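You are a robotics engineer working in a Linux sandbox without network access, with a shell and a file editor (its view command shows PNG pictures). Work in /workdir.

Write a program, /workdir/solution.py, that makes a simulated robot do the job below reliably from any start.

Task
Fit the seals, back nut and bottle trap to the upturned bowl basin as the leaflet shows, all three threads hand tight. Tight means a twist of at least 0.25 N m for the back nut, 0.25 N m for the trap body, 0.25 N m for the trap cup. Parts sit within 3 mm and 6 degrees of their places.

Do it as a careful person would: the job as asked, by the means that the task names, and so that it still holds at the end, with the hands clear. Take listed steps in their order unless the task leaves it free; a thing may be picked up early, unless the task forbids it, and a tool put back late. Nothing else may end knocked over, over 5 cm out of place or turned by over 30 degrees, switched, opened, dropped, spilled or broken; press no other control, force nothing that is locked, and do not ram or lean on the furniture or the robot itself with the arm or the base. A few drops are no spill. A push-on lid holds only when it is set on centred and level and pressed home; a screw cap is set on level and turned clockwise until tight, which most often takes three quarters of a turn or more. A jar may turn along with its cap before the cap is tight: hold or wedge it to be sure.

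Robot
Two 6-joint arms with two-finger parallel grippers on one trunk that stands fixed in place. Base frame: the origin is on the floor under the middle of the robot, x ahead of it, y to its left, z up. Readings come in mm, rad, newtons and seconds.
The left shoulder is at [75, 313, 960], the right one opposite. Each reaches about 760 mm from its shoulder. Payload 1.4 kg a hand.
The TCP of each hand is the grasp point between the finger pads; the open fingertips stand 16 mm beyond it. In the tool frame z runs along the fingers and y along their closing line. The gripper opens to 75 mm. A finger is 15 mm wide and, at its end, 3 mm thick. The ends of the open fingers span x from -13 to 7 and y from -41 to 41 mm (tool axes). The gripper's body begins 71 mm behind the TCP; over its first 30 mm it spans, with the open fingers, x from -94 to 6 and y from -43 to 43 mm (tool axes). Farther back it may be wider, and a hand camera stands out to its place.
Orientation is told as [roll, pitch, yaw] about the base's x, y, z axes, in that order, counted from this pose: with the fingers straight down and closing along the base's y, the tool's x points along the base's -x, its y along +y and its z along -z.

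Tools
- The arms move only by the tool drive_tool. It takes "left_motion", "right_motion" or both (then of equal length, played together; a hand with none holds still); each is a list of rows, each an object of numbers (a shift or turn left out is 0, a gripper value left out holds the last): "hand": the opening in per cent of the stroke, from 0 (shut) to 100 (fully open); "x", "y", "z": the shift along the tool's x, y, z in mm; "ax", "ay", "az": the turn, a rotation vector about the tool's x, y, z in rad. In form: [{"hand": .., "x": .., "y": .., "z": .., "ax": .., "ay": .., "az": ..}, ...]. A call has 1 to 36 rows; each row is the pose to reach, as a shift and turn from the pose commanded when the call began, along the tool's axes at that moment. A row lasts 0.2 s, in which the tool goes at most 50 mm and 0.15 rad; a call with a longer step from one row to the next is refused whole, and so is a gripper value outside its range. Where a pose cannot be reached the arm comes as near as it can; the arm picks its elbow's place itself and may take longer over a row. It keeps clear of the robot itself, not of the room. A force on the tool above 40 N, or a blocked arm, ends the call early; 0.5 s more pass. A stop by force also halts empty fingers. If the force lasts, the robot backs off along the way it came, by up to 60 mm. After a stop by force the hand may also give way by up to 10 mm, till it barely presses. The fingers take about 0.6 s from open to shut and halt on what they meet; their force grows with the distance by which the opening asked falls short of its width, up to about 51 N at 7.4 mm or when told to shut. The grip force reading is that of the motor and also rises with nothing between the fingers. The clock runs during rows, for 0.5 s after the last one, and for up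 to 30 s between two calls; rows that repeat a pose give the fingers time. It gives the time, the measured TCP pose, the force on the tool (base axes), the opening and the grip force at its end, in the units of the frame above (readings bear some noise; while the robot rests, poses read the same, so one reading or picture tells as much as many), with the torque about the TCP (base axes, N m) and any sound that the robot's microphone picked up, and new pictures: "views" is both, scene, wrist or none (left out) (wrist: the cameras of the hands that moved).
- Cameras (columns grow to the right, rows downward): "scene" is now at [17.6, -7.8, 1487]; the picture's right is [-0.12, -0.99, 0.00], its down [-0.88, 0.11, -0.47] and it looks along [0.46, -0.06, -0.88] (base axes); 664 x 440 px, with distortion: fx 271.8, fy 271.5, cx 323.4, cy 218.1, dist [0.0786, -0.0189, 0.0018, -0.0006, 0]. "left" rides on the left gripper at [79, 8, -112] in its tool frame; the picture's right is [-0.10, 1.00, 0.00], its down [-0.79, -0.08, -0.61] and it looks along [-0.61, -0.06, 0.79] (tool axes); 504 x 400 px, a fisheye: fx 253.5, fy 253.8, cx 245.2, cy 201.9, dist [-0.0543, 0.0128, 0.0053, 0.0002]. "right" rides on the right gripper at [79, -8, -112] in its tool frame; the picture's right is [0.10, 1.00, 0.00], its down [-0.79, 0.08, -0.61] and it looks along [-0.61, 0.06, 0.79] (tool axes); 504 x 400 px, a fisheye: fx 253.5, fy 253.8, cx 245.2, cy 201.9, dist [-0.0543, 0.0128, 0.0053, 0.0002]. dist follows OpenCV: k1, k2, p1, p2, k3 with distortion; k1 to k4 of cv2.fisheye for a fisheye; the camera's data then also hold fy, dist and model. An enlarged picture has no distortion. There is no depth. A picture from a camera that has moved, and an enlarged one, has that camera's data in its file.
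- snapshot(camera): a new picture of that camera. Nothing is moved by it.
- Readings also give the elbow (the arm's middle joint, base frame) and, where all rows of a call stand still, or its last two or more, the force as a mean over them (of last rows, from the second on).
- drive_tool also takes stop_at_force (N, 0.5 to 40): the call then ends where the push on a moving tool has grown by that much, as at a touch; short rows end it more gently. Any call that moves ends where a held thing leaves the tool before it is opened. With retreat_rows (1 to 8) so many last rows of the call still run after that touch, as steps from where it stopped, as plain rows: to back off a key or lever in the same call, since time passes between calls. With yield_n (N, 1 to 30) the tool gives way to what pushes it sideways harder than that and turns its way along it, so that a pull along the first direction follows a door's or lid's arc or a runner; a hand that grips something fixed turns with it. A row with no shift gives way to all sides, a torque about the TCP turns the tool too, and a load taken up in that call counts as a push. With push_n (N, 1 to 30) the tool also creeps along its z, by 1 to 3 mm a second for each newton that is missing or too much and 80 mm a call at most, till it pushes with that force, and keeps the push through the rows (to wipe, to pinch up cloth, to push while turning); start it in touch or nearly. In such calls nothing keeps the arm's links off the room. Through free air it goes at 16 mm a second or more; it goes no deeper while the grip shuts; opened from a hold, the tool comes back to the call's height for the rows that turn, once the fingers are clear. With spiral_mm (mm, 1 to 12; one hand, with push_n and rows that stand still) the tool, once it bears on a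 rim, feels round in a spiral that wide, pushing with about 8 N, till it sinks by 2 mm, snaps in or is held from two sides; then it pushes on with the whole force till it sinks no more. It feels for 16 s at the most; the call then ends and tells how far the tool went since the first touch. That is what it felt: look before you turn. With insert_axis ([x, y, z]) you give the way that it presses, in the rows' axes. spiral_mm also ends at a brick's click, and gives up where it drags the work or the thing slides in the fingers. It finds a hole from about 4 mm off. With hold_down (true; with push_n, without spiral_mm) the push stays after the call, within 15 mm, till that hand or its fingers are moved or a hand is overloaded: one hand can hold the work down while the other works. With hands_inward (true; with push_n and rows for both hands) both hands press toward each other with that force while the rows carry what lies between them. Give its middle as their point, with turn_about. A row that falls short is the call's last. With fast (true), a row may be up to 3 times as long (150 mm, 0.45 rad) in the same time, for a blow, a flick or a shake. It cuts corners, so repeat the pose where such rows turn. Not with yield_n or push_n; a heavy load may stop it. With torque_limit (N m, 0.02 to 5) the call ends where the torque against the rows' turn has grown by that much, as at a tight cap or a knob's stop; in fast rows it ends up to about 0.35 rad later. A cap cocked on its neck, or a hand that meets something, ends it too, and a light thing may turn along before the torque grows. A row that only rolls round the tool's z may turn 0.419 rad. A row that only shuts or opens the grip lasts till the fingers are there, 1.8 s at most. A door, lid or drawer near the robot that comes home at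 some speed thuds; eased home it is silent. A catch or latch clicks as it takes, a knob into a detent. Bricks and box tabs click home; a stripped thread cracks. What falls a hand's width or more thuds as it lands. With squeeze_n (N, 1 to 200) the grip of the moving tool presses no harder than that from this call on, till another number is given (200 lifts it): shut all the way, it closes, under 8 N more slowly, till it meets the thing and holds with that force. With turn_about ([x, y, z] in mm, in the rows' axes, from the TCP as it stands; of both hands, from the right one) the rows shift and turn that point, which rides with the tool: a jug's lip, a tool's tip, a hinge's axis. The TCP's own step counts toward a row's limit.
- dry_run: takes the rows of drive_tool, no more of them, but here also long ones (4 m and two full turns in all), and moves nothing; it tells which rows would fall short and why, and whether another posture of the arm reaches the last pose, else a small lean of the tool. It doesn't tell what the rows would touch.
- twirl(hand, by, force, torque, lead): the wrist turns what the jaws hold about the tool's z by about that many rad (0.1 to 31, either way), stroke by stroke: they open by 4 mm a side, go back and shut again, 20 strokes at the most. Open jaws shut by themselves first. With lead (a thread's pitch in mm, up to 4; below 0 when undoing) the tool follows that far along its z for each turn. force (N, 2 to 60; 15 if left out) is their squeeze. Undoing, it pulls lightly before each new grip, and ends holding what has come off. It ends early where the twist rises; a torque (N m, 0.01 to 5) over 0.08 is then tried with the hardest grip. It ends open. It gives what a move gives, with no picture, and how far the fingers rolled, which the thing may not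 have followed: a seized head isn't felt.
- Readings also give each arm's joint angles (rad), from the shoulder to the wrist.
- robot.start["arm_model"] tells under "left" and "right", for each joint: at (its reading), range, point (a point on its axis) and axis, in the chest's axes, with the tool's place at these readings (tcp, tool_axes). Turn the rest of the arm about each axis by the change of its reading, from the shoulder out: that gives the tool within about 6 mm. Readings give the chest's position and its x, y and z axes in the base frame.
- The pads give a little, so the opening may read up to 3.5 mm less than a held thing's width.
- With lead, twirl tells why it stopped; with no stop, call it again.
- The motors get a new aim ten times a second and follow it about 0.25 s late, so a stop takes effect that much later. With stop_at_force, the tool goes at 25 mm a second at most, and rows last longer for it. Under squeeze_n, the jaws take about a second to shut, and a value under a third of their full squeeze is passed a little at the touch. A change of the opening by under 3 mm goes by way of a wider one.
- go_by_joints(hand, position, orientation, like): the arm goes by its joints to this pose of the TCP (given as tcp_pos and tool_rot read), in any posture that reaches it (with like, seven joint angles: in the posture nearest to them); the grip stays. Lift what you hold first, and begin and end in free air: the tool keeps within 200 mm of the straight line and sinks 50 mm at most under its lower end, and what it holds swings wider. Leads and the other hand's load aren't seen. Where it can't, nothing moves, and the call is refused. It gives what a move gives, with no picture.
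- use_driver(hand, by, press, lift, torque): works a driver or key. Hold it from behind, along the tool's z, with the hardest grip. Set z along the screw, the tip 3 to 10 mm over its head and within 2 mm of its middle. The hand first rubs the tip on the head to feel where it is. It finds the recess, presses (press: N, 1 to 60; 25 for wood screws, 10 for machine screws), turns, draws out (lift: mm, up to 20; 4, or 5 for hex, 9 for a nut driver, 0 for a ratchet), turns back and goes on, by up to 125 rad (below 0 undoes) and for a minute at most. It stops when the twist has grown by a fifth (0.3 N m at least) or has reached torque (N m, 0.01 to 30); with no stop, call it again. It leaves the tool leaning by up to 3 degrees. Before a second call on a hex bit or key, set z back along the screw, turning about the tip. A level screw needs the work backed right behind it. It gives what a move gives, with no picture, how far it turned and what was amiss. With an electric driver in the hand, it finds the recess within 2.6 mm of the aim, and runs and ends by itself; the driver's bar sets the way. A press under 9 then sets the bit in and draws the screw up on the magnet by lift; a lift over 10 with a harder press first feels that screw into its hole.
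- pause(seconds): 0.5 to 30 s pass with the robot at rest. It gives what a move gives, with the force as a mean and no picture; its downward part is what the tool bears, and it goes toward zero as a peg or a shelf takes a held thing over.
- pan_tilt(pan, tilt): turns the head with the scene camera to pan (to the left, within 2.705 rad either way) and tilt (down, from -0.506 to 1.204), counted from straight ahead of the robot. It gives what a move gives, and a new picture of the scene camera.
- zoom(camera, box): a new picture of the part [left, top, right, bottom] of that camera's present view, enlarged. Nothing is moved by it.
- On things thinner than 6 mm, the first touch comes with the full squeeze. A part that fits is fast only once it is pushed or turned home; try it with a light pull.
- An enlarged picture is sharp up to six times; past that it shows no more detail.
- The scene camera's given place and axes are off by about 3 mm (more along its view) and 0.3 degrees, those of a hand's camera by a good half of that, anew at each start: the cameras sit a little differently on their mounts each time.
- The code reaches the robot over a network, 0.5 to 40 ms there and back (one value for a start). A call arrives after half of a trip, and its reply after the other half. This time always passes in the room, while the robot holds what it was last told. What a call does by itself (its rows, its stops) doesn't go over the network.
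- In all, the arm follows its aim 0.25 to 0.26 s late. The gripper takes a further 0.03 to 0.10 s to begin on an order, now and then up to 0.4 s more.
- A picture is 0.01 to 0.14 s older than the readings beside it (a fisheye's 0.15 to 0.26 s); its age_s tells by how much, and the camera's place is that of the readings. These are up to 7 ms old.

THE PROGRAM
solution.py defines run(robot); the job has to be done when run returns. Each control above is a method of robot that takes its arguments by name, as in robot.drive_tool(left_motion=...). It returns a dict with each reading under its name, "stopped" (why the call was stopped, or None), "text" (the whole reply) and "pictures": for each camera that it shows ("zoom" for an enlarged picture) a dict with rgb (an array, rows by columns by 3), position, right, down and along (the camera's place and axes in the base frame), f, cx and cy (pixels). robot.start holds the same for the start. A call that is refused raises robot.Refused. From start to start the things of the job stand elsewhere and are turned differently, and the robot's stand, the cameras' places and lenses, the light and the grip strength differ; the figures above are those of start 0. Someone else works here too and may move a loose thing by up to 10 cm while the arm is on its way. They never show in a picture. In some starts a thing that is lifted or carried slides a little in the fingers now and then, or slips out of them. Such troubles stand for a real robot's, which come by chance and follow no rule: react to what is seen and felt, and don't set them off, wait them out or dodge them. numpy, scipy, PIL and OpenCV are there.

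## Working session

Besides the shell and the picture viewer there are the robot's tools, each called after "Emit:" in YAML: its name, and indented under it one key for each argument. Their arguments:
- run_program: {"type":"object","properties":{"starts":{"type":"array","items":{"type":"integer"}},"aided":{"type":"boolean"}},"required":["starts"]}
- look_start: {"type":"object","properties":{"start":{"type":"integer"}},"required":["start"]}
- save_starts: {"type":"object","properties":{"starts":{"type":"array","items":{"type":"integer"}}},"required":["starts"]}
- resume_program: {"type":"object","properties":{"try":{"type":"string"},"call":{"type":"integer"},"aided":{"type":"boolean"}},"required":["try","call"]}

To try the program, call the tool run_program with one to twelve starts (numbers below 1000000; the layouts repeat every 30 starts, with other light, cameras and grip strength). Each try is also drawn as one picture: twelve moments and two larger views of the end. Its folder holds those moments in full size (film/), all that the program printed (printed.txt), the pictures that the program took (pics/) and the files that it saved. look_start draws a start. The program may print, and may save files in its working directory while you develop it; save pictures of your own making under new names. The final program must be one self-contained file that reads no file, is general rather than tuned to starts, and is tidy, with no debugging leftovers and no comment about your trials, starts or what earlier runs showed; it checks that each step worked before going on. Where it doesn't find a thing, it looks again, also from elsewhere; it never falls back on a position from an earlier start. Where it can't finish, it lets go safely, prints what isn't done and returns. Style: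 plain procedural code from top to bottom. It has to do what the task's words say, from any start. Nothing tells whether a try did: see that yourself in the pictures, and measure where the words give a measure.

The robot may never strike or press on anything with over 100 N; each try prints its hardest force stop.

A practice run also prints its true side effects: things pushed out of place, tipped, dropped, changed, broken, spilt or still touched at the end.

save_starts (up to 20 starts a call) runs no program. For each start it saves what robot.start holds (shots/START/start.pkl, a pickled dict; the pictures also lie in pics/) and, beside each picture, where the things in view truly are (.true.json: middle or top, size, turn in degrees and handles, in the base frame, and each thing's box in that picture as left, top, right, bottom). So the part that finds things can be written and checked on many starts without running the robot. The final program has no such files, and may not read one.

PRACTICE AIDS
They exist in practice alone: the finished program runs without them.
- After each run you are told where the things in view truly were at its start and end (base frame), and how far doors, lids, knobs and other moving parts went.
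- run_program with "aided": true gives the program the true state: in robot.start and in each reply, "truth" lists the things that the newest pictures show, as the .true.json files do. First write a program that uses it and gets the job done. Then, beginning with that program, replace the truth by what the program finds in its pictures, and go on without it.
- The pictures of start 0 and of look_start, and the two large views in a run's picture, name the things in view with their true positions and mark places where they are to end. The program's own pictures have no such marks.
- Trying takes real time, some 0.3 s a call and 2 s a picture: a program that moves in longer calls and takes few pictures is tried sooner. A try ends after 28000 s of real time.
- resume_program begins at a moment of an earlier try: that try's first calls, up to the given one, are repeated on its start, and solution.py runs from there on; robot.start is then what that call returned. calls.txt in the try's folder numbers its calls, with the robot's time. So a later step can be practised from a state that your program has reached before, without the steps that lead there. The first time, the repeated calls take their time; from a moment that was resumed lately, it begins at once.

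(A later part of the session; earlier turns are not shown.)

View /workdir/start0/pics/000_scene.png

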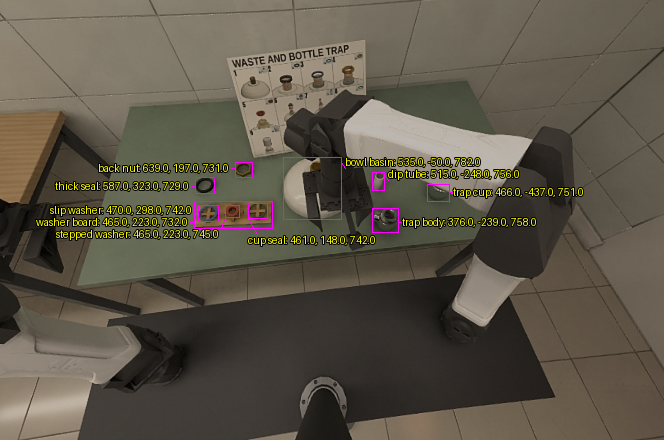

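```bash
cd /workdir; cat runs/016_start18/printed.txt | grep '^   turn' | cut -c1-200 | awk 'NR<4 || (NR>13 && NR<36) || NR>100' ; tail -12 runs/016_start18/printed.txt | cut -c1-200; sed -n 1,140p runs/016_start18/calls.txt | cut -c1-150 | awk 'NR%3==0'; cat dev/lib.py dev/vn.py dev/an.py
```

```text
   turn 1 0.8 [-0.1, 0.08, 0.11] [-6.2, -6.2, 1.2] [ 0.3  1.7 -1.4  1.6  0.9  1.2] ([535.0, 0.0, 825.0], -29.0) [535.0, 0.0] -90.0 50.2
   turn 2 1.0 [0.0, -0.01, 0.15] [-5.7, -5.9, 0.3] [ 0.4  1.8 -1.7  1.9  1.   1.6] ([535.0, 0.0, 824.0], -88.0) [535.0, 0.0] -90.0 50.0
   turn 3 0.7 [-0.09, 0.13, 0.1] [-5.8, -6.2, 1.2] [ 0.4  1.9 -1.6  1.7  0.9  1.2] ([535.0, 0.0, 824.0], -149.0) [535.0, 0.0] -90.0 49.8
   turn 14 1.1 [-0.1, 0.16, 0.15] [-4.1, -5.1, 1.6] [ 0.4  1.8 -1.4  1.4  1.2  1.4] ([535.0, 0.0, 820.0], -88.0) [535.0, 0.0] -90.0 50.2
   turn 15 0.6 [-0.11, 0.21, 0.11] [-5.1, -6.6, 2.0] [ 0.5  1.8 -1.3  1.4  0.9  1.2] ([535.0, 0.0, 819.0], -149.0) [535.0, 0.0] -90.0 50.0
   turn 16 45.5 [-0.15, 0.03, 0.11] [6.5, 2.5, 0.3] [ 0.4 -0.9  0.6 -0.2  0.9  1. ] ([535.0, 0.0, 819.0], -164.0) [535.0, 0.0] -90.0 50.0
   turn 16 30.9 [-0.05, 0.09, 0.11] [4.5, 2.3, 0.1] [ 0.3 -0.8  0.4  0.2  0.7  0.9] ([535.0, 0.0, 819.0], -179.0) [535.0, 0.0] -90.0 50.0
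   turn 16 16.3 [-0.06, 0.11, 0.13] [-3.6, -4.6, 1.7] [ 0.4  1.5 -1.   1.2  0.9  0.9] ([535.0, 0.0, 819.0], 167.0) [535.0, 0.0] -90.0 50.0
   turn 16 2.0 [-0.01, -0.05, 0.12] [-5.6, -5.6, 0.9] [ 0.3  1.8 -1.4  1.8  0.8  1.1] ([535.0, 0.0, 819.0], 153.0) [535.0, 0.0] -90.0 50.0
   turn 17 46.1 [-0.03, -0.1, 0.16] [5.8, 1.9, -0.2] [ 0.4 -1.1  1.1 -0.6  1.2  1.1] ([535.0, 0.0, 819.0], 137.0) [535.0, 0.0] -90.0 50.3
   turn 17 31.4 [-0.03, 0.04, 0.1] [5.2, 2.6, -0.6] [ 0.4 -1.   0.5  0.1  0.8  0.9] ([535.0, 0.0, 819.0], 122.0) [535.0, 0.0] -90.0 50.3
   turn 17 16.9 [-0.12, 0.12, 0.11] [-5.3, -3.6, 1.3] [ 0.3  1.8 -1.5  2.   0.8  1.1] ([535.0, 0.0, 819.0], 108.0) [535.0, 0.0] -90.0 50.3
   turn 17 2.5 [-0.03, 0.2, 0.14] [-4.5, -5.5, 0.5] [ 0.3  1.6 -1.3  1.7  0.9  1.1] ([535.0, 0.0, 819.0], 93.0) [535.0, 0.0] -90.0 50.3
   turn 18 45.4 [0.09, -0.13, 0.11] [4.3, 1.7, -0.7] [ 0.4 -0.9  0.4  0.4  1.1  0.8] ([535.0, 0.0, 818.0], 75.0) [535.0, 0.0] -90.0 50.2
   turn 18 31.1 [-0.18, 0.17, 0.1] [6.6, 3.4, -0.2] [ 0.5 -0.9  0.5  0.   1.2  1.2] ([535.0, 0.0, 818.0], 61.0) [535.0, 0.0] -90.0 50.2
   turn 18 17.0 [-0.04, 0.1, 0.14] [-4.3, -4.3, 0.8] [ 0.4  1.6 -1.3  1.6  1.2  1.1] ([535.0, 0.0, 818.0], 47.0) [535.0, 0.0] -90.0 50.2
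   turn 18 2.5 [-0.09, 0.2, 0.16] [-4.0, -5.1, 1.4] [ 0.4  1.9 -1.4  1.7  0.8  1.1] ([535.0, 0.0, 818.0], 33.0) [535.0, 0.0] -90.0 49.9
   turn 19 45.8 [0.01, -0.07, 0.1] [6.1, 2.0, -0.3] [ 0.5 -1.   0.7 -0.1  1.2  1.1] ([535.0, 0.0, 818.0], 16.0) [535.0, 0.0] -90.0 50.0
   turn 19 31.6 [0.03, 0.04, 0.21] [3.5, 1.3, 1.0] [ 0.4 -0.9  0.8 -0.2  1.2  1.2] ([535.0, 0.0, 818.0], 2.0) [535.0, 0.0] -90.0 50.0
   turn 19 19.8 [0.25, 0.07, 0.93] [-5.2, -7.2, 1.7] [ 0.8  1.8 -1.7  2.1  3.   3.4] ([535.0, 0.0, 818.0], -9.0) [535.0, 0.0] -90.0 49.9
   turn 1 45.4 [-0.01, -0.01, 0.09] [6.3, 2.3, 0.3] [ 0.4 -1.   0.9 -0.8  0.9  0.7] ([529.0, 2.0, 871.0], 70.0) [535.0, 0.0] -90.0 44.9
   turn 1 30.9 [-0.08, 0.07, 0.13] [6.4, 3.0, 0.5] [ 0.5 -0.9  0.4  0.1  1.1  0.9] ([530.0, 3.0, 871.0], 55.0) [535.0, 0.0] -90.0 44.9
   turn 1 16.2 [0.09, 0.04, 0.14] [-6.2, -5.6, -0.7] [ 0.5  1.5 -1.4  1.5  1.   0.8] ([531.0, 5.0, 871.0], 40.0) [535.0, 0.0] -90.0 44.9
   turn 1 2.1 [-0.09, 0.05, 0.15] [-5.6, -5.7, -0.3] [ 0.5  1.8 -1.6  1.7  1.2  1.2] ([532.0, 5.0, 870.0], 26.0) [535.0, 0.0] -90.0 44.9
   turn 2 45.6 [-0.05, -0.02, 0.1] [6.3, 1.7, 1.3] [ 0.4 -1.   0.8 -0.5  0.9  0.8] ([534.0, 6.0, 870.0], 11.0) [535.0, 0.0] -90.0 44.9
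   turn 18 16.1 [-0.01, 0.04, 0.1] [-4.6, -4.4, 0.5] [ 0.5  1.7 -1.5  1.8  0.8  0.7] ([530.0, -4.0, 864.0], 128.0) [535.0, 0.0] -90.0 44.4
   turn 18 1.5 [-0.03, 0.0, 0.11] [-4.8, -5.6, 1.4] [ 0.5  1.9 -1.3  1.6  1.1  0.9] ([529.0, -3.0, 864.0], 113.0) [535.0, 0.0] -90.0 44.4
   turn 19 45.5 [-0.07, -0.01, 0.11] [6.3, 2.0, 0.7] [ 0.4 -1.   0.5 -0.2  1.1  0.8] ([529.0, -1.0, 864.0], 98.0) [535.0, 0.0] -90.0 44.8
   turn 19 31.2 [0.03, 0.08, 0.2] [4.4, 1.3, 0.4] [ 0.5 -0.8  0.5 -0.   1.2  1.1] ([529.0, 0.0, 864.0], 84.0) [535.0, 0.0] -90.0 44.8
   turn 19 18.6 [0.18, 0.05, 0.66] [-4.6, -7.4, 0.5] [ 0.8  1.6 -1.2  1.5  2.5  2.7] ([529.0, 1.0, 864.0], 76.0) [535.0, 0.0] -90.0 45.0
   turn 1 45.0 [-0.04, 0.09, 0.07] [6.7, 3.5, 1.3] [ 0.3 -0.9  0.4 -0.1  1.3  0.6] ([539.0, 3.0, 921.0], -105.0) [535.0, 0.0] -90.0 55.7
   turn 1 30.2 [-0.05, 0.06, 0.09] [7.1, 4.7, 1.2] [ 0.4 -1.1  0.6 -0.   0.9  0.8] ([541.0, 2.0, 921.0], -120.0) [535.0, 0.0] -90.0 55.7
   turn 1 15.6 [0.03, -0.09, 0.07] [-5.8, -5.4, 0.1] [ 0.4  1.7 -1.3  1.4  1.   0.8] ([541.0, 0.0, 921.0], -135.0) [535.0, 0.0] -90.0 55.7
   turn 1 0.7 [0.02, -0.09, 0.12] [-6.6, -7.1, -0.2] [ 0.5  2.1 -2.   2.2  0.9  0.7] ([542.0, -1.0, 921.0], -149.0) [535.0, 0.0] -90.0 55.7
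   turn 2 45.7 [-0.07, 0.0, 0.1] [5.5, 3.0, 1.5] [ 0.3 -1.   0.5  0.1  1.3  0.9] ([535.0, 0.0, 918.0], -164.0) [535.0, 0.0] -90.0 55.4
   turn 2 30.8 [-0.08, 0.01, 0.09] [6.5, 4.0, -0.3] [ 0.5 -1.2  0.7 -0.4  1.1  0.7] ([535.0, 0.0, 918.0], -179.0) [535.0, 0.0] -90.0 55.4
   turn 2 16.0 [0.01, -0.05, 0.14] [-5.0, -4.7, -0.4] [ 0.4  1.8 -1.5  1.8  0.9  0.8] ([535.0, 0.0, 918.0], 166.0) [535.0, 0.0] -90.0 55.4
   turn 2 1.3 [0.0, -0.02, 0.12] [-5.7, -6.2, 0.4] [ 0.4  1.8 -1.4  1.6  1.1  1. ] ([535.0, 0.0, 918.0], 152.0) [535.0, 0.0] -90.0 55.4
   turn 3 45.4 [-0.04, 0.03, 0.11] [7.7, 3.3, 2.1] [ 0.3 -1.1  0.8 -0.3  1.2  0.8] ([535.0, 0.0, 918.0], 137.0) [535.0, 0.0] -90.0 56.2
   turn 3 30.6 [-0.09, 0.06, 0.14] [7.0, 2.8, 1.5] [ 0.4 -1.2  0.9 -0.5  1.1  0.7] ([535.0, 0.0, 918.0], 122.0) [535.0, 0.0] -90.0 56.2
   turn 3 15.9 [0.03, -0.05, 0.12] [-5.8, -4.6, 0.2] [ 0.4  1.7 -1.4  1.6  1.1  0.9] ([535.0, 0.0, 918.0], 107.0) [535.0, 0.0] -90.0 56.2
   turn 3 1.4 [-0.04, -0.05, 0.11] [-5.7, -6.7, -0.3] [ 0.4  2.  -1.8  2.   1.   1.1] ([535.0, 0.0, 918.0], 93.0) [535.0, 0.0] -90.0 56.2
   turn 4 45.6 [-0.03, 0.01, 0.14] [7.0, 3.3, 1.6] [ 0.3 -1.   0.6 -0.1  1.2  0.9] ([535.0, 0.0, 917.0], 78.0) [535.0, 0.0] -90.0 55.4
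   turn 4 30.9 [0.0, 0.08, 0.14] [6.7, 4.6, 0.1] [ 0.4 -1.   0.4 -0.   1.2  0.9] ([535.0, 0.0, 917.0], 63.0) [535.0, 0.0] -90.0 55.4
   turn 4 15.9 [0.03, -0.02, 0.12] [-6.2, -4.8, 0.2] [ 0.4  1.6 -1.3  1.5  0.9  0.6] ([535.0, 0.0, 917.0], 48.0) [535.0, 0.0] -90.0 55.4
   turn 4 1.1 [0.03, 0.02, 0.09] [-5.0, -5.0, 0.2] [ 0.5  1.8 -1.2  1.1  1.   0.9] ([535.0, 0.0, 917.0], 34.0) [535.0, 0.0] -90.0 55.4
   turn 5 45.7 [-0.07, 0.08, 0.07] [6.9, 3.0, 1.4] [ 0.4 -1.3  1.1 -0.4  1.   0.7] ([535.0, 0.0, 917.0], 36.0) [535.0, 0.0] -90.0 0.0
   turn 5 30.2 [-0.03, 0.0, 0.05] [4.7, 3.4, -0.2] [ 0.4 -1.3  1.1 -0.8  0.6  0.5] ([535.0, 0.0, 917.0], 36.0) [535.0, 0.0] -90.0 0.0
   turn 5 15.0 [0.07, -0.06, 0.06] [-6.6, -5.7, -1.1] [ 0.3  1.6 -1.2  1.7  0.8  0.7] ([535.0, 0.0, 917.0], 36.0) [535.0, 0.0] -90.0 0.0
   turn 5 -0.0 [0.04, -0.03, 0.08] [-5.4, -7.2, -1.6] [ 0.4  1.8 -1.4  2.   0.7  1. ] ([535.0, 0.0, 917.0], 36.0) [535.0, 0.0] -90.0 0.0
   turn 6 45.4 [-0.08, 0.08, 0.07] [7.7, 2.3, 2.1] [ 0.5 -1.2  1.  -0.6  1.1  0.7] ([535.0, 0.0, 917.0], 37.0) [535.0, 0.0] -90.0 0.1
   turn 6 30.2 [-0.03, 0.04, 0.05] [7.1, 3.7, 2.0] [ 0.5 -1.2  0.9 -0.6  1.   0.6] ([535.0, 0.0, 917.0], 37.0) [535.0, 0.0] -90.0 0.1
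   turn 6 15.0 [0.04, -0.03, 0.06] [-6.1, -6.0, -0.8] [ 0.5  2.  -2.   2.4  0.8  0.7] ([535.0, 0.0, 917.0], 37.0) [535.0, 0.0] -90.0 0.1
   turn 6 -0.3 [0.07, -0.05, 0.09] [-5.6, -5.3, -1.3] [ 0.4  1.9 -1.8  2.3  0.5  0.5] ([535.0, 0.0, 917.0], 37.0) [535.0, 0.0] -90.0 0.1
   turn 7 45.7 [-0.07, 0.1, 0.06] [7.1, 2.6, 1.0] [ 0.4 -1.   0.6 -0.1  0.8  0.6] ([535.0, 0.0, 917.0], 36.0) [535.0, 0.0] -90.0 0.0
   turn 7 30.2 [-0.04, 0.04, 0.09] [8.1, 3.4, 1.6] [ 0.3 -1.3  0.9 -0.6  0.7  0.5] ([535.0, 0.0, 917.0], 36.0) [535.0, 0.0] -90.0 0.0
   turn 7 15.0 [0.05, -0.07, 0.07] [-5.3, -4.5, -1.2] [ 0.5  1.7 -1.4  1.7  0.8  0.7] ([535.0, 0.0, 917.0], 36.0) [535.0, 0.0] -90.0 0.0
   turn 7 -0.5 [0.01, -0.08, 0.1] [-6.6, -6.6, -2.0] [ 0.4  1.7 -1.3  1.9  0.6  0.6] ([535.0, 0.0, 917.0], 36.0) [535.0, 0.0] -90.0 0.0
   turn 8 45.1 [-0.04, 0.06, 0.07] [7.3, 2.6, 2.7] [ 0.4 -1.1  0.8 -0.2  0.7  0.5] ([535.0, 0.0, 917.0], 36.0) [535.0, 0.0] -90.0 0.3
   turn 8 29.9 [-0.05, 0.09, 0.08] [7.5, 3.6, 2.3] [ 0.4 -1.2  0.7 -0.2  0.8  0.7] ([535.0, 0.0, 917.0], 36.0) [535.0, 0.0] -90.0 0.3
   turn 8 14.7 [0.03, -0.06, 0.09] [-5.1, -5.4, -1.6] [ 0.5  1.5 -1.   1.2  0.8  0.5] ([535.0, 0.0, 917.0], 36.0) [535.0, 0.0] -90.0 0.3
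   turn 8 -0.5 [0.04, 0.0, 0.1] [-5.9, -5.9, -1.1] [ 0.5  1.8 -1.3  1.8  0.7  0.9] ([535.0, 0.0, 917.0], 36.0) [535.0, 0.0] -90.0 0.3
   turn 9 45.3 [-0.02, 0.07, 0.06] [6.5, 2.5, 0.8] [ 0.5 -1.2  1.  -0.4  0.8  0.5] ([535.0, 0.0, 917.0], 37.0) [535.0, 0.0] -90.0 0.1
   turn 9 29.7 [-0.06, 0.02, 0.07] [6.4, 3.9, 1.0] [ 0.4 -1.3  1.2 -0.8  0.7  0.4] ([535.0, 0.0, 917.0], 37.0) [535.0, 0.0] -90.0 0.1
   turn 9 14.6 [0.03, -0.05, 0.07] [-5.7, -5.5, -1.3] [ 0.3  1.6 -1.3  1.4  0.6  0.8] ([535.0, 0.0, 917.0], 37.0) [535.0, 0.0] -90.0 0.1
   turn 9 -0.7 [0.05, -0.03, 0.08] [-5.3, -5.8, -0.6] [ 0.4  1.6 -1.4  2.1  0.5  0.8] ([535.0, 0.0, 917.0], 37.0) [535.0, 0.0] -90.0 0.1
   turn 10 44.8 [-0.03, 0.05, 0.12] [7.8, 2.6, 2.4] [ 0.5 -1.2  1.  -0.7  0.9  0.7] ([535.0, 0.0, 917.0], 37.0) [535.0, 0.0] -90.0 0.0
   turn 10 29.6 [-0.04, 0.05, 0.08] [6.3, 3.9, 1.3] [ 0.4 -1.3  1.  -0.7  0.7  0.4] ([535.0, 0.0, 917.0], 37.0) [535.0, 0.0] -90.0 0.0
   turn 10 14.7 [0.04, -0.04, 0.08] [-4.8, -5.6, -2.2] [ 0.3  1.5 -1.1  1.3  0.8  0.7] ([535.0, 0.0, 917.0], 37.0) [535.0, 0.0] -90.0 0.0
   turn 10 -0.3 [0.02, -0.04, 0.1] [-6.1, -5.6, -1.6] [ 0.3  1.6 -1.5  1.8  0.5  0.7] ([535.0, 0.0, 917.0], 37.0) [535.0, 0.0] -90.0 0.0
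   turn 11 44.9 [-0.07, 0.06, 0.05] [7.5, 3.9, 1.5] [ 0.5 -1.1  0.8 -0.5  0.8  0.4] ([535.0, 0.0, 917.0], 36.0) [535.0, 0.0] -90.0 0.0
   turn 11 29.5 [-0.05, 0.05, 0.04] [6.5, 2.9, 2.5] [ 0.4 -1.3  1.1 -0.8  0.6  0.5] ([535.0, 0.0, 917.0], 36.0) [535.0, 0.0] -90.0 0.0
   turn 11 14.4 [0.03, -0.03, 0.11] [-6.6, -4.7, -2.2] [ 0.5  1.5 -1.1  1.4  0.8  0.7] ([535.0, 0.0, 917.0], 36.0) [535.0, 0.0] -90.0 0.0
   turn 11 -0.6 [0.08, -0.05, 0.09] [-6.2, -6.1, -1.7] [ 0.4  1.5 -0.9  1.3  0.8  0.7] ([535.0, 0.0, 917.0], 36.0) [535.0, 0.0] -90.0 0.0
   turn 12 45.0 [-0.03, 0.08, 0.07] [7.5, 3.5, 1.7] [ 0.5 -1.3  0.9 -0.7  1.   0.6] ([535.0, 0.0, 917.0], 36.0) [535.0, 0.0] -90.0 0.1
   turn 12 30.0 [-0.04, 0.09, 0.11] [6.8, 4.1, 2.4] [ 0.4 -1.   0.7 -0.4  0.8  0.8] ([535.0, 0.0, 917.0], 36.0) [535.0, 0.0] -90.0 0.1
   turn 12 14.9 [0.06, -0.05, 0.07] [-5.8, -5.6, -0.4] [ 0.4  1.6 -1.3  1.4  0.8  0.7] ([535.0, 0.0, 917.0], 36.0) [535.0, 0.0] -90.0 0.1
   turn 12 -0.0 [0.06, -0.06, 0.11] [-6.0, -6.2, -2.9] [ 0.4  1.8 -1.7  2.1  0.7  0.8] ([535.0, 0.0, 917.0], 36.0) [535.0, 0.0] -90.0 0.1
   turn 13 45.1 [-0.03, 0.09, 0.02] [6.4, 2.1, 0.7] [ 0.4 -1.2  0.6 -0.8  0.7  0.6] ([535.0, 0.0, 917.0], 36.0) [535.0, 0.0] -90.0 0.2
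   turn 13 29.9 [-0.03, 0.04, 0.08] [5.9, 2.7, 1.3] [ 0.4 -1.2  0.9 -0.7  0.7  0.7] ([535.0, 0.0, 917.0], 36.0) [535.0, 0.0] -90.0 0.2
   turn 13 14.7 [0.01, -0.06, 0.08] [-5.8, -5.8, -1.3] [ 0.5  1.6 -1.3  1.4  0.7  0.8] ([535.0, 0.0, 917.0], 36.0) [535.0, 0.0] -90.0 0.2
   turn 13 -0.4 [0.04, -0.07, 0.09] [-6.1, -6.2, -2.2] [ 0.4  1.6 -1.2  1.4  0.7  0.6] ([535.0, 0.0, 917.0], 36.0) [535.0, 0.0] -90.0 0.2
   turn 14 44.5 [-0.04, 0.11, 0.07] [6.4, 3.9, 0.8] [ 0.5 -1.5  0.8 -1.   0.8  0.8] ([535.0, 0.0, 917.0], 36.0) [535.0, 0.0] -90.0 0.0
   turn 14 29.6 [-0.02, 0.07, 0.06] [6.6, 2.9, 0.7] [ 0.4 -1.3  0.5 -0.9  0.8  0.7] ([535.0, 0.0, 917.0], 36.0) [535.0, 0.0] -90.0 0.0
   turn 14 14.7 [0.05, -0.05, 0.06] [-4.9, -4.8, -2.5] [ 0.5  1.7 -1.7  1.8  0.9  0.6] ([535.0, 0.0, 917.0], 36.0) [535.0, 0.0] -90.0 0.0
   turn 14 -0.3 [0.03, 0.0, 0.07] [-5.1, -7.0, -1.6] [ 0.3  1.7 -1.5  1.6  0.5  0.6] ([535.0, 0.0, 917.0], 36.0) [535.0, 0.0] -90.0 0.0
   turn 15 45.0 [-0.05, 0.08, 0.09] [7.9, 3.0, 1.5] [ 0.6 -1.5  0.8 -1.2  0.8  0.7] ([535.0, 0.0, 917.0], 36.0) [535.0, 0.0] -90.0 0.0
   turn 15 30.0 [-0.07, 0.07, 0.04] [6.5, 4.4, 0.7] [ 0.4 -1.2  0.3 -0.5  0.8  0.7] ([535.0, 0.0, 917.0], 36.0) [535.0, 0.0] -90.0 0.0
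   turn 15 15.0 [0.03, -0.07, 0.04] [-5.7, -5.2, -2.1] [ 0.5  1.4 -1.1  1.1  1.   0.7] ([535.0, 0.0, 917.0], 36.0) [535.0, 0.0] -90.0 0.0
   turn 15 -0.2 [0.03, -0.02, 0.08] [-6.4, -6.0, -1.0] [ 0.4  1.7 -1.4  1.7  0.6  0.7] ([535.0, 0.0, 917.0], 36.0) [535.0, 0.0] -90.0 0.0
   turn 16 44.9 [-0.05, 0.06, 0.08] [8.1, 3.5, 1.2] [ 0.4 -1.5  0.7 -0.9  0.6  0.6] ([535.0, 0.0, 917.0], 35.0) [535.0, 0.0] -90.0 0.5
   turn 16 29.9 [-0.05, 0.08, 0.06] [6.0, 3.4, 1.3] [ 0.5 -1.4  0.7 -1.3  1.   0.8] ([535.0, 0.0, 917.0], 35.0) [535.0, 0.0] -90.0 0.5
   turn 16 14.9 [0.08, -0.07, 0.05] [-6.0, -6.0, -1.8] [ 0.4  1.5 -1.3  1.3  0.6  0.9] ([535.0, 0.0, 917.0], 35.0) [535.0, 0.0] -90.0 0.5
   turn 16 -0.2 [0.05, -0.02, 0.11] [-6.6, -6.7, -2.8] [ 0.3  1.8 -1.8  1.8  0.5  0.7] ([535.0, 0.0, 917.0], 35.0) [535.0, 0.0] -90.0 0.5
   turn 17 45.2 [-0.05, 0.08, 0.06] [7.7, 3.5, 0.8] [ 0.4 -1.6  0.7 -0.9  0.9  0.7] ([535.0, 0.0, 917.0], 29.0) [535.0, 0.0] -90.0 0.1
   turn 17 30.0 [-0.04, 0.1, 0.08] [7.0, 3.0, 1.8] [ 0.5 -1.4  0.7 -1.2  0.9  0.7] ([535.0, 0.0, 917.0], 29.0) [535.0, 0.0] -90.0 0.1
   turn 17 15.1 [0.04, -0.06, 0.1] [-6.3, -5.5, -2.3] [ 0.6  1.7 -1.6  1.6  1.1  0.7] ([535.0, 0.0, 917.0], 29.0) [535.0, 0.0] -90.0 0.1
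   turn 17 0.1 [0.06, -0.06, 0.1] [-6.1, -6.8, -2.8] [ 0.5  1.7 -1.5  1.8  0.7  1. ] ([535.0, 0.0, 917.0], 29.0) [535.0, 0.0] -90.0 0.1
   turn 18 44.6 [-0.03, 0.04, 0.04] [7.0, 3.0, 1.5] [ 0.6 -1.4  0.2 -0.6  0.8  0.7] ([535.0, 0.0, 917.0], 29.0) [535.0, 0.0] -90.0 0.0
   turn 18 29.4 [-0.03, 0.1, 0.1] [7.0, 3.4, 1.6] [ 0.6 -1.5  0.4 -0.8  0.9  0.6] ([535.0, 0.0, 917.0], 29.0) [535.0, 0.0] -90.0 0.0
   turn 18 14.7 [0.05, -0.07, 0.1] [-6.4, -5.6, -2.4] [ 0.5  1.4 -1.5  1.3  1.   0.9] ([535.0, 0.0, 917.0], 29.0) [535.0, 0.0] -90.0 0.0
   turn 18 -0.1 [0.11, -0.04, 0.09] [-6.1, -5.7, -1.6] [ 0.5  1.8 -1.8  2.2  0.8  1. ] ([535.0, 0.0, 917.0], 29.0) [535.0, 0.0] -90.0 0.0
   turn 19 45.2 [-0.07, 0.09, 0.06] [8.9, 4.1, 2.5] [ 0.5 -1.5  0.6 -0.9  0.7  0.7] ([535.0, 0.0, 917.0], 26.0) [535.0, 0.0] -90.0 0.0
   turn 19 29.8 [-0.04, 0.09, 0.07] [6.2, 3.5, 0.9] [ 0.5 -1.6  0.9 -1.3  0.7  0.6] ([535.0, 0.0, 917.0], 26.0) [535.0, 0.0] -90.0 0.0
   turn 19 14.9 [0.03, -0.06, 0.08] [-4.9, -6.0, -1.7] [ 0.5  1.6 -1.9  1.3  1.1  0.9] ([535.0, 0.0, 917.0], 26.0) [535.0, 0.0] -90.0 0.0
   turn 19 -0.4 [0.01, -0.03, 0.11] [-5.0, -5.1, -1.0] [ 0.4  1.4 -1.   1.5  0.5  0.7] ([535.0, 0.0, 917.0], 26.0) [535.0, 0.0] -90.0 0.0
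   turn 20 45.1 [-0.07, 0.08, 0.09] [7.5, 3.1, 1.4] [ 0.5 -1.4  0.6 -0.9  0.7  0.7] ([535.0, 0.0, 917.0], 26.0) [535.0, 0.0] -90.0 0.1
   turn 20 30.0 [-0.05, 0.09, 0.06] [6.2, 3.8, 1.5] [ 0.6 -1.5  0.7 -1.1  0.9  0.9] ([535.0, 0.0, 917.0], 26.0) [535.0, 0.0] -90.0 0.1
   turn 20 14.9 [0.02, -0.01, 0.1] [-6.3, -6.3, -1.7] [ 0.3  1.3 -1.5  1.   0.5  0.9] ([535.0, 0.0, 917.0], 26.0) [535.0, 0.0] -90.0 0.1
   turn 20 -0.1 [0.03, -0.05, 0.08] [-6.3, -6.6, -2.3] [ 0.4  1.7 -2.1  1.8  0.8  0.8] ([535.0, 0.0, 917.0], 26.0) [535.0, 0.0] -90.0 0.1
   turn 21 44.9 [-0.05, 0.07, 0.06] [7.2, 3.6, 1.5] [ 0.5 -1.6  1.  -1.4  0.7  0.6] ([535.0, 0.0, 917.0], 20.0) [535.0, 0.0] -90.0 0.2
   turn 21 29.7 [-0.07, 0.05, 0.04] [7.7, 3.1, 1.4] [ 0.5 -1.5  0.6 -1.   0.9  0.6] ([535.0, 0.0, 917.0], 20.0) [535.0, 0.0] -90.0 0.2
   turn 21 14.6 [0.0, -0.07, 0.07] [-5.9, -4.2, -2.0] [ 0.5  1.4 -1.6  1.1  0.9  0.7] ([535.0, 0.0, 917.0], 20.0) [535.0, 0.0] -90.0 0.2
   turn 21 -0.5 [0.04, -0.05, 0.08] [-6.0, -6.6, -1.2] [ 0.4  1.7 -1.5  1.7  0.5  0.8] ([535.0, 0.0, 917.0], 20.0) [535.0, 0.0] -90.0 0.2
   turn 22 44.5 [-0.06, 0.08, 0.08] [7.1, 2.7, 2.0] [ 0.5 -1.3  0.3 -0.7  0.6  0.7] ([535.0, 0.0, 917.0], 20.0) [535.0, 0.0] -90.0 0.0
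   turn 22 29.3 [-0.07, 0.07, 0.05] [7.0, 3.4, 0.8] [ 0.5 -1.5  0.8 -1.3  0.8  0.5] ([535.0, 0.0, 917.0], 20.0) [535.0, 0.0] -90.0 0.0
   turn 22 14.3 [0.02, -0.06, 0.09] [-6.5, -4.9, -2.9] [ 0.5  1.5 -1.7  1.6  0.8  0.6] ([535.0, 0.0, 917.0], 20.0) [535.0, 0.0] -90.0 0.0
   turn 22 -0.5 [0.05, -0.05, 0.04] [-6.5, -6.7, -1.9] [ 0.5  1.7 -1.3  1.8  0.9  0.7] ([535.0, 0.0, 917.0], 20.0) [535.0, 0.0] -90.0 0.0
   turn 23 45.0 [-0.04, 0.06, 0.09] [7.6, 3.3, 1.5] [ 0.5 -1.5  0.6 -1.   0.9  0.9] ([535.0, 0.0, 917.0], 16.0) [535.0, 0.0] -90.0 0.0
   turn 23 29.8 [-0.07, 0.02, 0.04] [5.7, 2.8, 0.6] [ 0.5 -1.5  0.7 -1.2  0.7  0.7] ([535.0, 0.0, 917.0], 16.0) [535.0, 0.0] -90.0 0.0
   turn 23 14.8 [0.07, -0.03, 0.07] [-5.0, -4.5, -1.8] [ 0.5  1.2 -1.2  0.9  0.8  0.8] ([535.0, 0.0, 917.0], 16.0) [535.0, 0.0] -90.0 0.0
   turn 23 0.1 [0.06, -0.01, 0.05] [-6.4, -7.0, -3.2] [ 0.6  1.4 -1.5  0.9  1.1  1. ] ([535.0, 0.0, 917.0], 16.0) [535.0, 0.0] -90.0 0.0
   turn 24 44.6 [-0.07, 0.12, 0.09] [8.1, 3.1, 1.5] [ 0.5 -1.4  0.5 -0.9  0.6  0.7] ([535.0, 0.0, 917.0], 13.0) [535.0, 0.0] -90.0 0.0
   turn 24 29.5 [-0.05, 0.07, 0.06] [5.8, 3.2, 1.6] [ 0.6 -1.6  0.8 -1.2  0.9  0.7] ([535.0, 0.0, 917.0], 13.0) [535.0, 0.0] -90.0 0.0
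   turn 24 14.6 [0.04, -0.03, 0.08] [-6.5, -5.2, -2.9] [ 0.4  1.3 -1.4  0.8  0.8  0.8] ([535.0, 0.0, 917.0], 13.0) [535.0, 0.0] -90.0 0.0
   turn 24 -0.4 [0.07, 0.0, 0.11] [-6.8, -6.2, -2.9] [ 0.5  1.5 -1.8  1.2  0.8  0.7] ([535.0, 0.0, 917.0], 13.0) [535.0, 0.0] -90.0 0.0
   turn 25 45.5 [-0.07, 0.07, 0.09] [7.2, 3.2, 1.6] [ 0.5 -1.5  0.7 -1.   0.8  0.7] ([535.0, 0.0, 917.0], 13.0) [535.0, 0.0] -90.0 0.0
   turn 25 30.2 [-0.07, 0.07, 0.06] [5.6, 2.4, 1.6] [ 0.6 -1.5  0.7 -1.2  1.   0.8] ([535.0, 0.0, 917.0], 13.0) [535.0, 0.0] -90.0 0.0
   turn 25 15.1 [0.04, -0.08, 0.08] [-5.9, -5.8, -3.4] [ 0.5  1.3 -1.6  0.9  1.1  0.7] ([535.0, 0.0, 917.0], 13.0) [535.0, 0.0] -90.0 0.0
   turn 25 0.1 [0.06, 0.0, 0.09] [-6.2, -6.5, -2.5] [ 0.5  1.5 -1.8  1.3  1.   0.9] ([535.0, 0.0, 917.0], 13.0) [535.0, 0.0] -90.0 0.0
   turn 26 44.9 [-0.06, 0.06, 0.08] [7.5, 2.7, 2.6] [ 0.6 -1.5  0.6 -0.9  1.   0.8] ([535.0, 0.0, 917.0], 13.0) [535.0, 0.0] -90.0 0.1
   turn 26 29.8 [-0.07, 0.06, 0.05] [5.4, 2.9, 2.1] [ 0.5 -1.5  0.8 -1.3  0.8  0.7] ([535.0, 0.0, 917.0], 13.0) [535.0, 0.0] -90.0 0.1
   turn 26 14.6 [0.06, -0.06, 0.08] [-6.2, -6.1, -3.0] [ 0.5  1.3 -1.6  0.8  0.6  0.7] ([535.0, 0.0, 917.0], 13.0) [535.0, 0.0] -90.0 0.1
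   turn 26 -0.2 [0.06, -0.04, 0.07] [-5.0, -6.5, -2.8] [ 0.5  1.4 -2.1  1.5  0.9  1. ] ([535.0, 0.0, 917.0], 13.0) [535.0, 0.0] -90.0 0.1
   turn 27 44.8 [-0.06, 0.04, 0.1] [7.4, 3.0, 2.7] [ 0.5 -1.3  0.2 -0.7  0.8  0.8] ([535.0, 0.0, 917.0], 13.0) [535.0, 0.0] -90.0 0.0
   turn 27 29.6 [-0.03, 0.04, 0.07] [6.1, 3.2, 2.1] [ 0.5 -1.3  0.5 -1.   0.8  0.7] ([535.0, 0.0, 917.0], 13.0) [535.0, 0.0] -90.0 0.0
   turn 27 14.8 [0.04, -0.06, 0.08] [-7.6, -5.7, -2.5] [ 0.4  1.3 -1.5  0.8  0.8  0.8] ([535.0, 0.0, 917.0], 13.0) [535.0, 0.0] -90.0 0.0
   turn 27 -0.0 [0.07, -0.05, 0.09] [-5.9, -7.3, -1.7] [ 0.5  1.6 -2.1  1.3  0.9  0.8] ([535.0, 0.0, 917.0], 13.0) [535.0, 0.0] -90.0 0.0
   turn 28 44.7 [-0.05, 0.06, 0.05] [7.5, 2.6, 2.2] [ 0.4 -1.4  0.5 -0.8  0.6  0.6] ([535.0, 0.0, 917.0], 13.0) [535.0, 0.0] -90.0 0.0
   turn 28 29.7 [-0.04, 0.1, 0.08] [5.6, 3.2, 0.6] [ 0.4 -1.3  0.5 -1.2  0.9  0.6] ([535.0, 0.0, 917.0], 13.0) [535.0, 0.0] -90.0 0.0
   turn 28 14.7 [0.02, -0.05, 0.1] [-6.1, -4.1, -2.3] [ 0.5  1.4 -1.6  1.1  0.9  0.7] ([535.0, 0.0, 917.0], 13.0) [535.0, 0.0] -90.0 0.0
   turn 28 -0.1 [0.07, -0.07, 0.09] [-5.8, -6.6, -3.6] [ 0.5  1.5 -2.1  1.3  1.   0.7] ([535.0, 0.0, 917.0], 13.0) [535.0, 0.0] -90.0 0.0
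   turn 29 44.7 [-0.03, 0.07, 0.03] [6.3, 2.3, 0.6] [ 0.5 -1.3  0.6 -1.   0.9  0.7] ([535.0, 0.0, 917.0], 13.0) [535.0, 0.0] -90.0 0.0
   turn 29 29.6 [-0.05, 0.06, 0.06] [6.0, 3.0, 1.6] [ 0.5 -1.3  0.5 -1.   0.8  0.6] ([535.0, 0.0, 917.0], 13.0) [535.0, 0.0] -90.0 0.0
   turn 29 14.5 [0.06, -0.06, 0.08] [-6.0, -6.0, -3.8] [ 0.5  1.2 -1.5  0.8  0.8  0.7] ([535.0, 0.0, 917.0], 13.0) [535.0, 0.0] -90.0 0.0
   turn 29 -0.2 [0.08, -0.02, 0.09] [-4.5, -6.1, -2.5] [ 0.5  1.4 -2.   1.4  0.9  0.8] ([535.0, 0.0, 917.0], 13.0) [535.0, 0.0] -90.0 0.0
  fitted trap cup [  0.01  -0.03 214.28] 86 0.34 0.44
   turn 28 44.7 [-0.05, 0.06, 0.05] [7.5, 2.6, 2.2] [ 0.4 -1.4  0.5 -0.8  0.6  0.6] ([535.0, 0.0, 917.0], 13.0) [535.0, 0.0] -90.0 0.0
   turn 28 29.7 [-0.04, 0.1, 0.08] [5.6, 3.2, 0.6] [ 0.4 -1.3  0.5 -1.2  0.9  0.6] ([535.0, 0.0, 917.0], 13.0) [535.0, 0.0] -90.0 0.0
   turn 28 14.7 [0.02, -0.05, 0.1] [-6.1, -4.1, -2.3] [ 0.5  1.4 -1.6  1.1  0.9  0.7] ([535.0, 0.0, 917.0], 13.0) [535.0, 0.0] -90.0 0.0
   turn 28 -0.1 [0.07, -0.07, 0.09] [-5.8, -6.6, -3.6] [ 0.5  1.5 -2.1  1.3  1.   0.7] ([535.0, 0.0, 917.0], 13.0) [535.0, 0.0] -90.0 0.0
  fitted trap cup [ -0.02   0.01 213.22] 24 0.36 0.34
   turn 29 44.7 [-0.03, 0.07, 0.03] [6.3, 2.3, 0.6] [ 0.5 -1.3  0.6 -1.   0.9  0.7] ([535.0, 0.0, 917.0], 13.0) [535.0, 0.0] -90.0 0.0
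   turn 29 29.6 [-0.05, 0.06, 0.06] [6.0, 3.0, 1.6] [ 0.5 -1.3  0.5 -1.   0.8  0.6] ([535.0, 0.0, 917.0], 13.0) [535.0, 0.0] -90.0 0.0
   turn 29 14.5 [0.06, -0.06, 0.08] [-6.0, -6.0, -3.8] [ 0.5  1.2 -1.5  0.8  0.8  0.7] ([535.0, 0.0, 917.0], 13.0) [535.0, 0.0] -90.0 0.0
   turn 29 -0.2 [0.08, -0.02, 0.09] [-4.5, -6.1, -2.5] [ 0.5  1.4 -2.   1.4  0.9  0.8] ([535.0, 0.0, 917.0], 13.0) [535.0, 0.0] -90.0 0.0
  fitted trap cup [ -0.02  -0.01 216.17] -36 0.33 0.33
  truth ('trap cup', [535.0, 0.0, 917.0], 13.0, 0, [891.0, 944.0])
3 4.5 s go_by_joints
6 18.5 s drive_tool
9 24.4 s drive_tool
12 31.9 s zoom
15 38.9 s zoom
18 43.8 s drive_tool
21 48.1 s zoom
24 57.8 s drive_tool
27 61.4 s drive_tool
30 64.8 s drive_tool
33 67.5 s drive_tool
36 70.9 s drive_tool
39 74.7 s drive_tool
42 78.1 s drive_tool
45 84.6 s drive_tool
48 87.1 s drive_tool
51 98.4 s drive_tool
54 105.1 s zoom
57 116.4 s drive_tool
60 124.0 s drive_tool
63 126.4 s zoom
66 131.1 s drive_tool
69 136.6 s drive_tool
72 145.7 s drive_tool
75 150.9 s drive_tool
78 154.4 s drive_tool
81 157.3 s drive_tool
84 161.1 s drive_tool
87 165.0 s drive_tool
90 167.7 s zoom
93 172.3 s drive_tool
96 175.9 s drive_tool
99 180.3 s drive_tool
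102 185.3 s drive_tool
105 187.8 s drive_tool
108 193.4 s drive_tool
111 201.4 s drive_tool
114 205.2 s drive_tool
117 209.6 s drive_tool
120 218.1 s drive_tool
123 223.0 s drive_tool
126 225.5 s zoom
129 230.0 s drive_tool
132 233.7 s drive_tool
135 237.3 s drive_tool
138 240.6 s drive_tool
import os,sys,time,pickle,glob
os.environ["OPENBLAS_NUM_THREADS"]="1"
NOTES=[]; LOG=[]
def note(kind,**k): NOTES.append(dict(k,kind=kind))
for f in sorted(glob.glob('/workdir/dev/p[0-9]_*.py')): exec(compile(open(f).read(),f,'exec'))
from an import load,zooms,sheet,jq
np.set_printoptions(suppress=True,linewidth=200,formatter={"float":lambda v:"%5.2f"%v})
def draw(pic,group,pose,blockers=(),im=None,s=1,col=None):
    e=contour(pic,group,pose,blockers); u,n=edge_pixels(pic,e,pose)
    if im is None: im=cv2.resize(pic['rgb'],None,fx=s,fy=s,interpolation=cv2.INTER_CUBIC)
    for p,t in zip(u,e[:,10]): cv2.circle(im,tuple(int(round(v)) for v in (p+.5)*s-.5),1,col or ((255,0,255) if t else (0,255,255)),-1)
    return im
cv2.setNumThreads(1)
# vn.py run start out idx... : show notes (with overlay)
from lib import *
def notes(r,s,lag=False): return [n for n in pickle.load(open(f'/workdir/runs/{int(r):03d}_start{s}/notes.pkl','rb')) if (n['kind']=='lag')==lag]
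def render(n,over=True):
    pic=n['pic']; im=pic['rgb'].copy()
    if over and 'seen' in n:
        B=[({'tint':'plain','opening':n['opening']},n['tool'])] if 'tool' in n else []
        G=stack_group({'fitted':n['fitted']}) if n['kind']=='stack' else [(SHAPES[n['name']],frame())]
        im=draw(pic,G,n['seen'],B)
        if n['kind']=='fitted': im=draw(pic,stack_group({'fitted':n['fitted']}),n['stack'],B+[(G[0][0],n['seen'])],im,col=(0,255,0))
    cv2.putText(im,f"{n.get('i')} {n['kind']} {n.get('name',n.get('tag',''))} {n.get('q',0):.2f}",(4,16),0,.55,(255,255,0),2)
    return im
if __name__=='__main__':
    N=notes(sys.argv[1],sys.argv[2])
    for i,n in enumerate(N): n['i']=i
    if len(sys.argv)==3: print(' '.join(f"{i}{n['kind'][:2]}:{n.get('name',n.get('tag',''))[:7]}" for i,n in enumerate(N))); sys.exit()
    ids=sys.argv[3:]
    ims=[render(N[int(a.rstrip('r'))],not a.endswith('r')) for a in ids]
    sheet(ims,'a.png',3 if len(ims)<=9 else 4,1 if len(ims)<=6 else .8 if len(ims)<=9 else .7)
import pickle, numpy as np, sys, glob, cv2
from PIL import Image
from kin import *
from scipy.spatial.transform import Rotation as Rot
np.set_printoptions(precision=2,suppress=True,linewidth=200)
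def load(n):
    f=glob.glob(f'/workdir/runs/{int(n):03d}_*/log.pkl')[0]
    return pickle.load(open(f,'rb'))
def sheet(ims,out,c=3,scale=1):
    w=max(i.shape[1] for i in ims);h=max(i.shape[0] for i in ims)
    S=np.zeros((h*((len(ims)+c-1)//c),w*c,3),np.uint8)
    for k,i in enumerate(ims): S[h*(k//c):h*(k//c)+i.shape[0],w*(k%c):w*(k%c)+i.shape[1]]=i
    if scale!=1: S=cv2.resize(S,None,fx=scale,fy=scale,interpolation=cv2.INTER_AREA)
    Image.fromarray(S).save('/workdir/pics/'+out)
def jq(r,h):
    q=np.delete(np.array(r[h+'_joint angles']),2)
    if h=='left': q=q*[-1,1,1,1,-1,-1]+[0,0,0,0,np.pi,0]
    return q
def load(n,s=None):
    f=glob.glob(f'/workdir/runs/{int(n):03d}_start{"*" if s is None else s}/log.pkl')[0]
    return pickle.load(open(f,'rb'))
def zooms(L,tag=None): return [r['pictures']['zoom'] for n,k,r,x in L if n=='zoom' and (tag is None or x['tag']==tag)]
```

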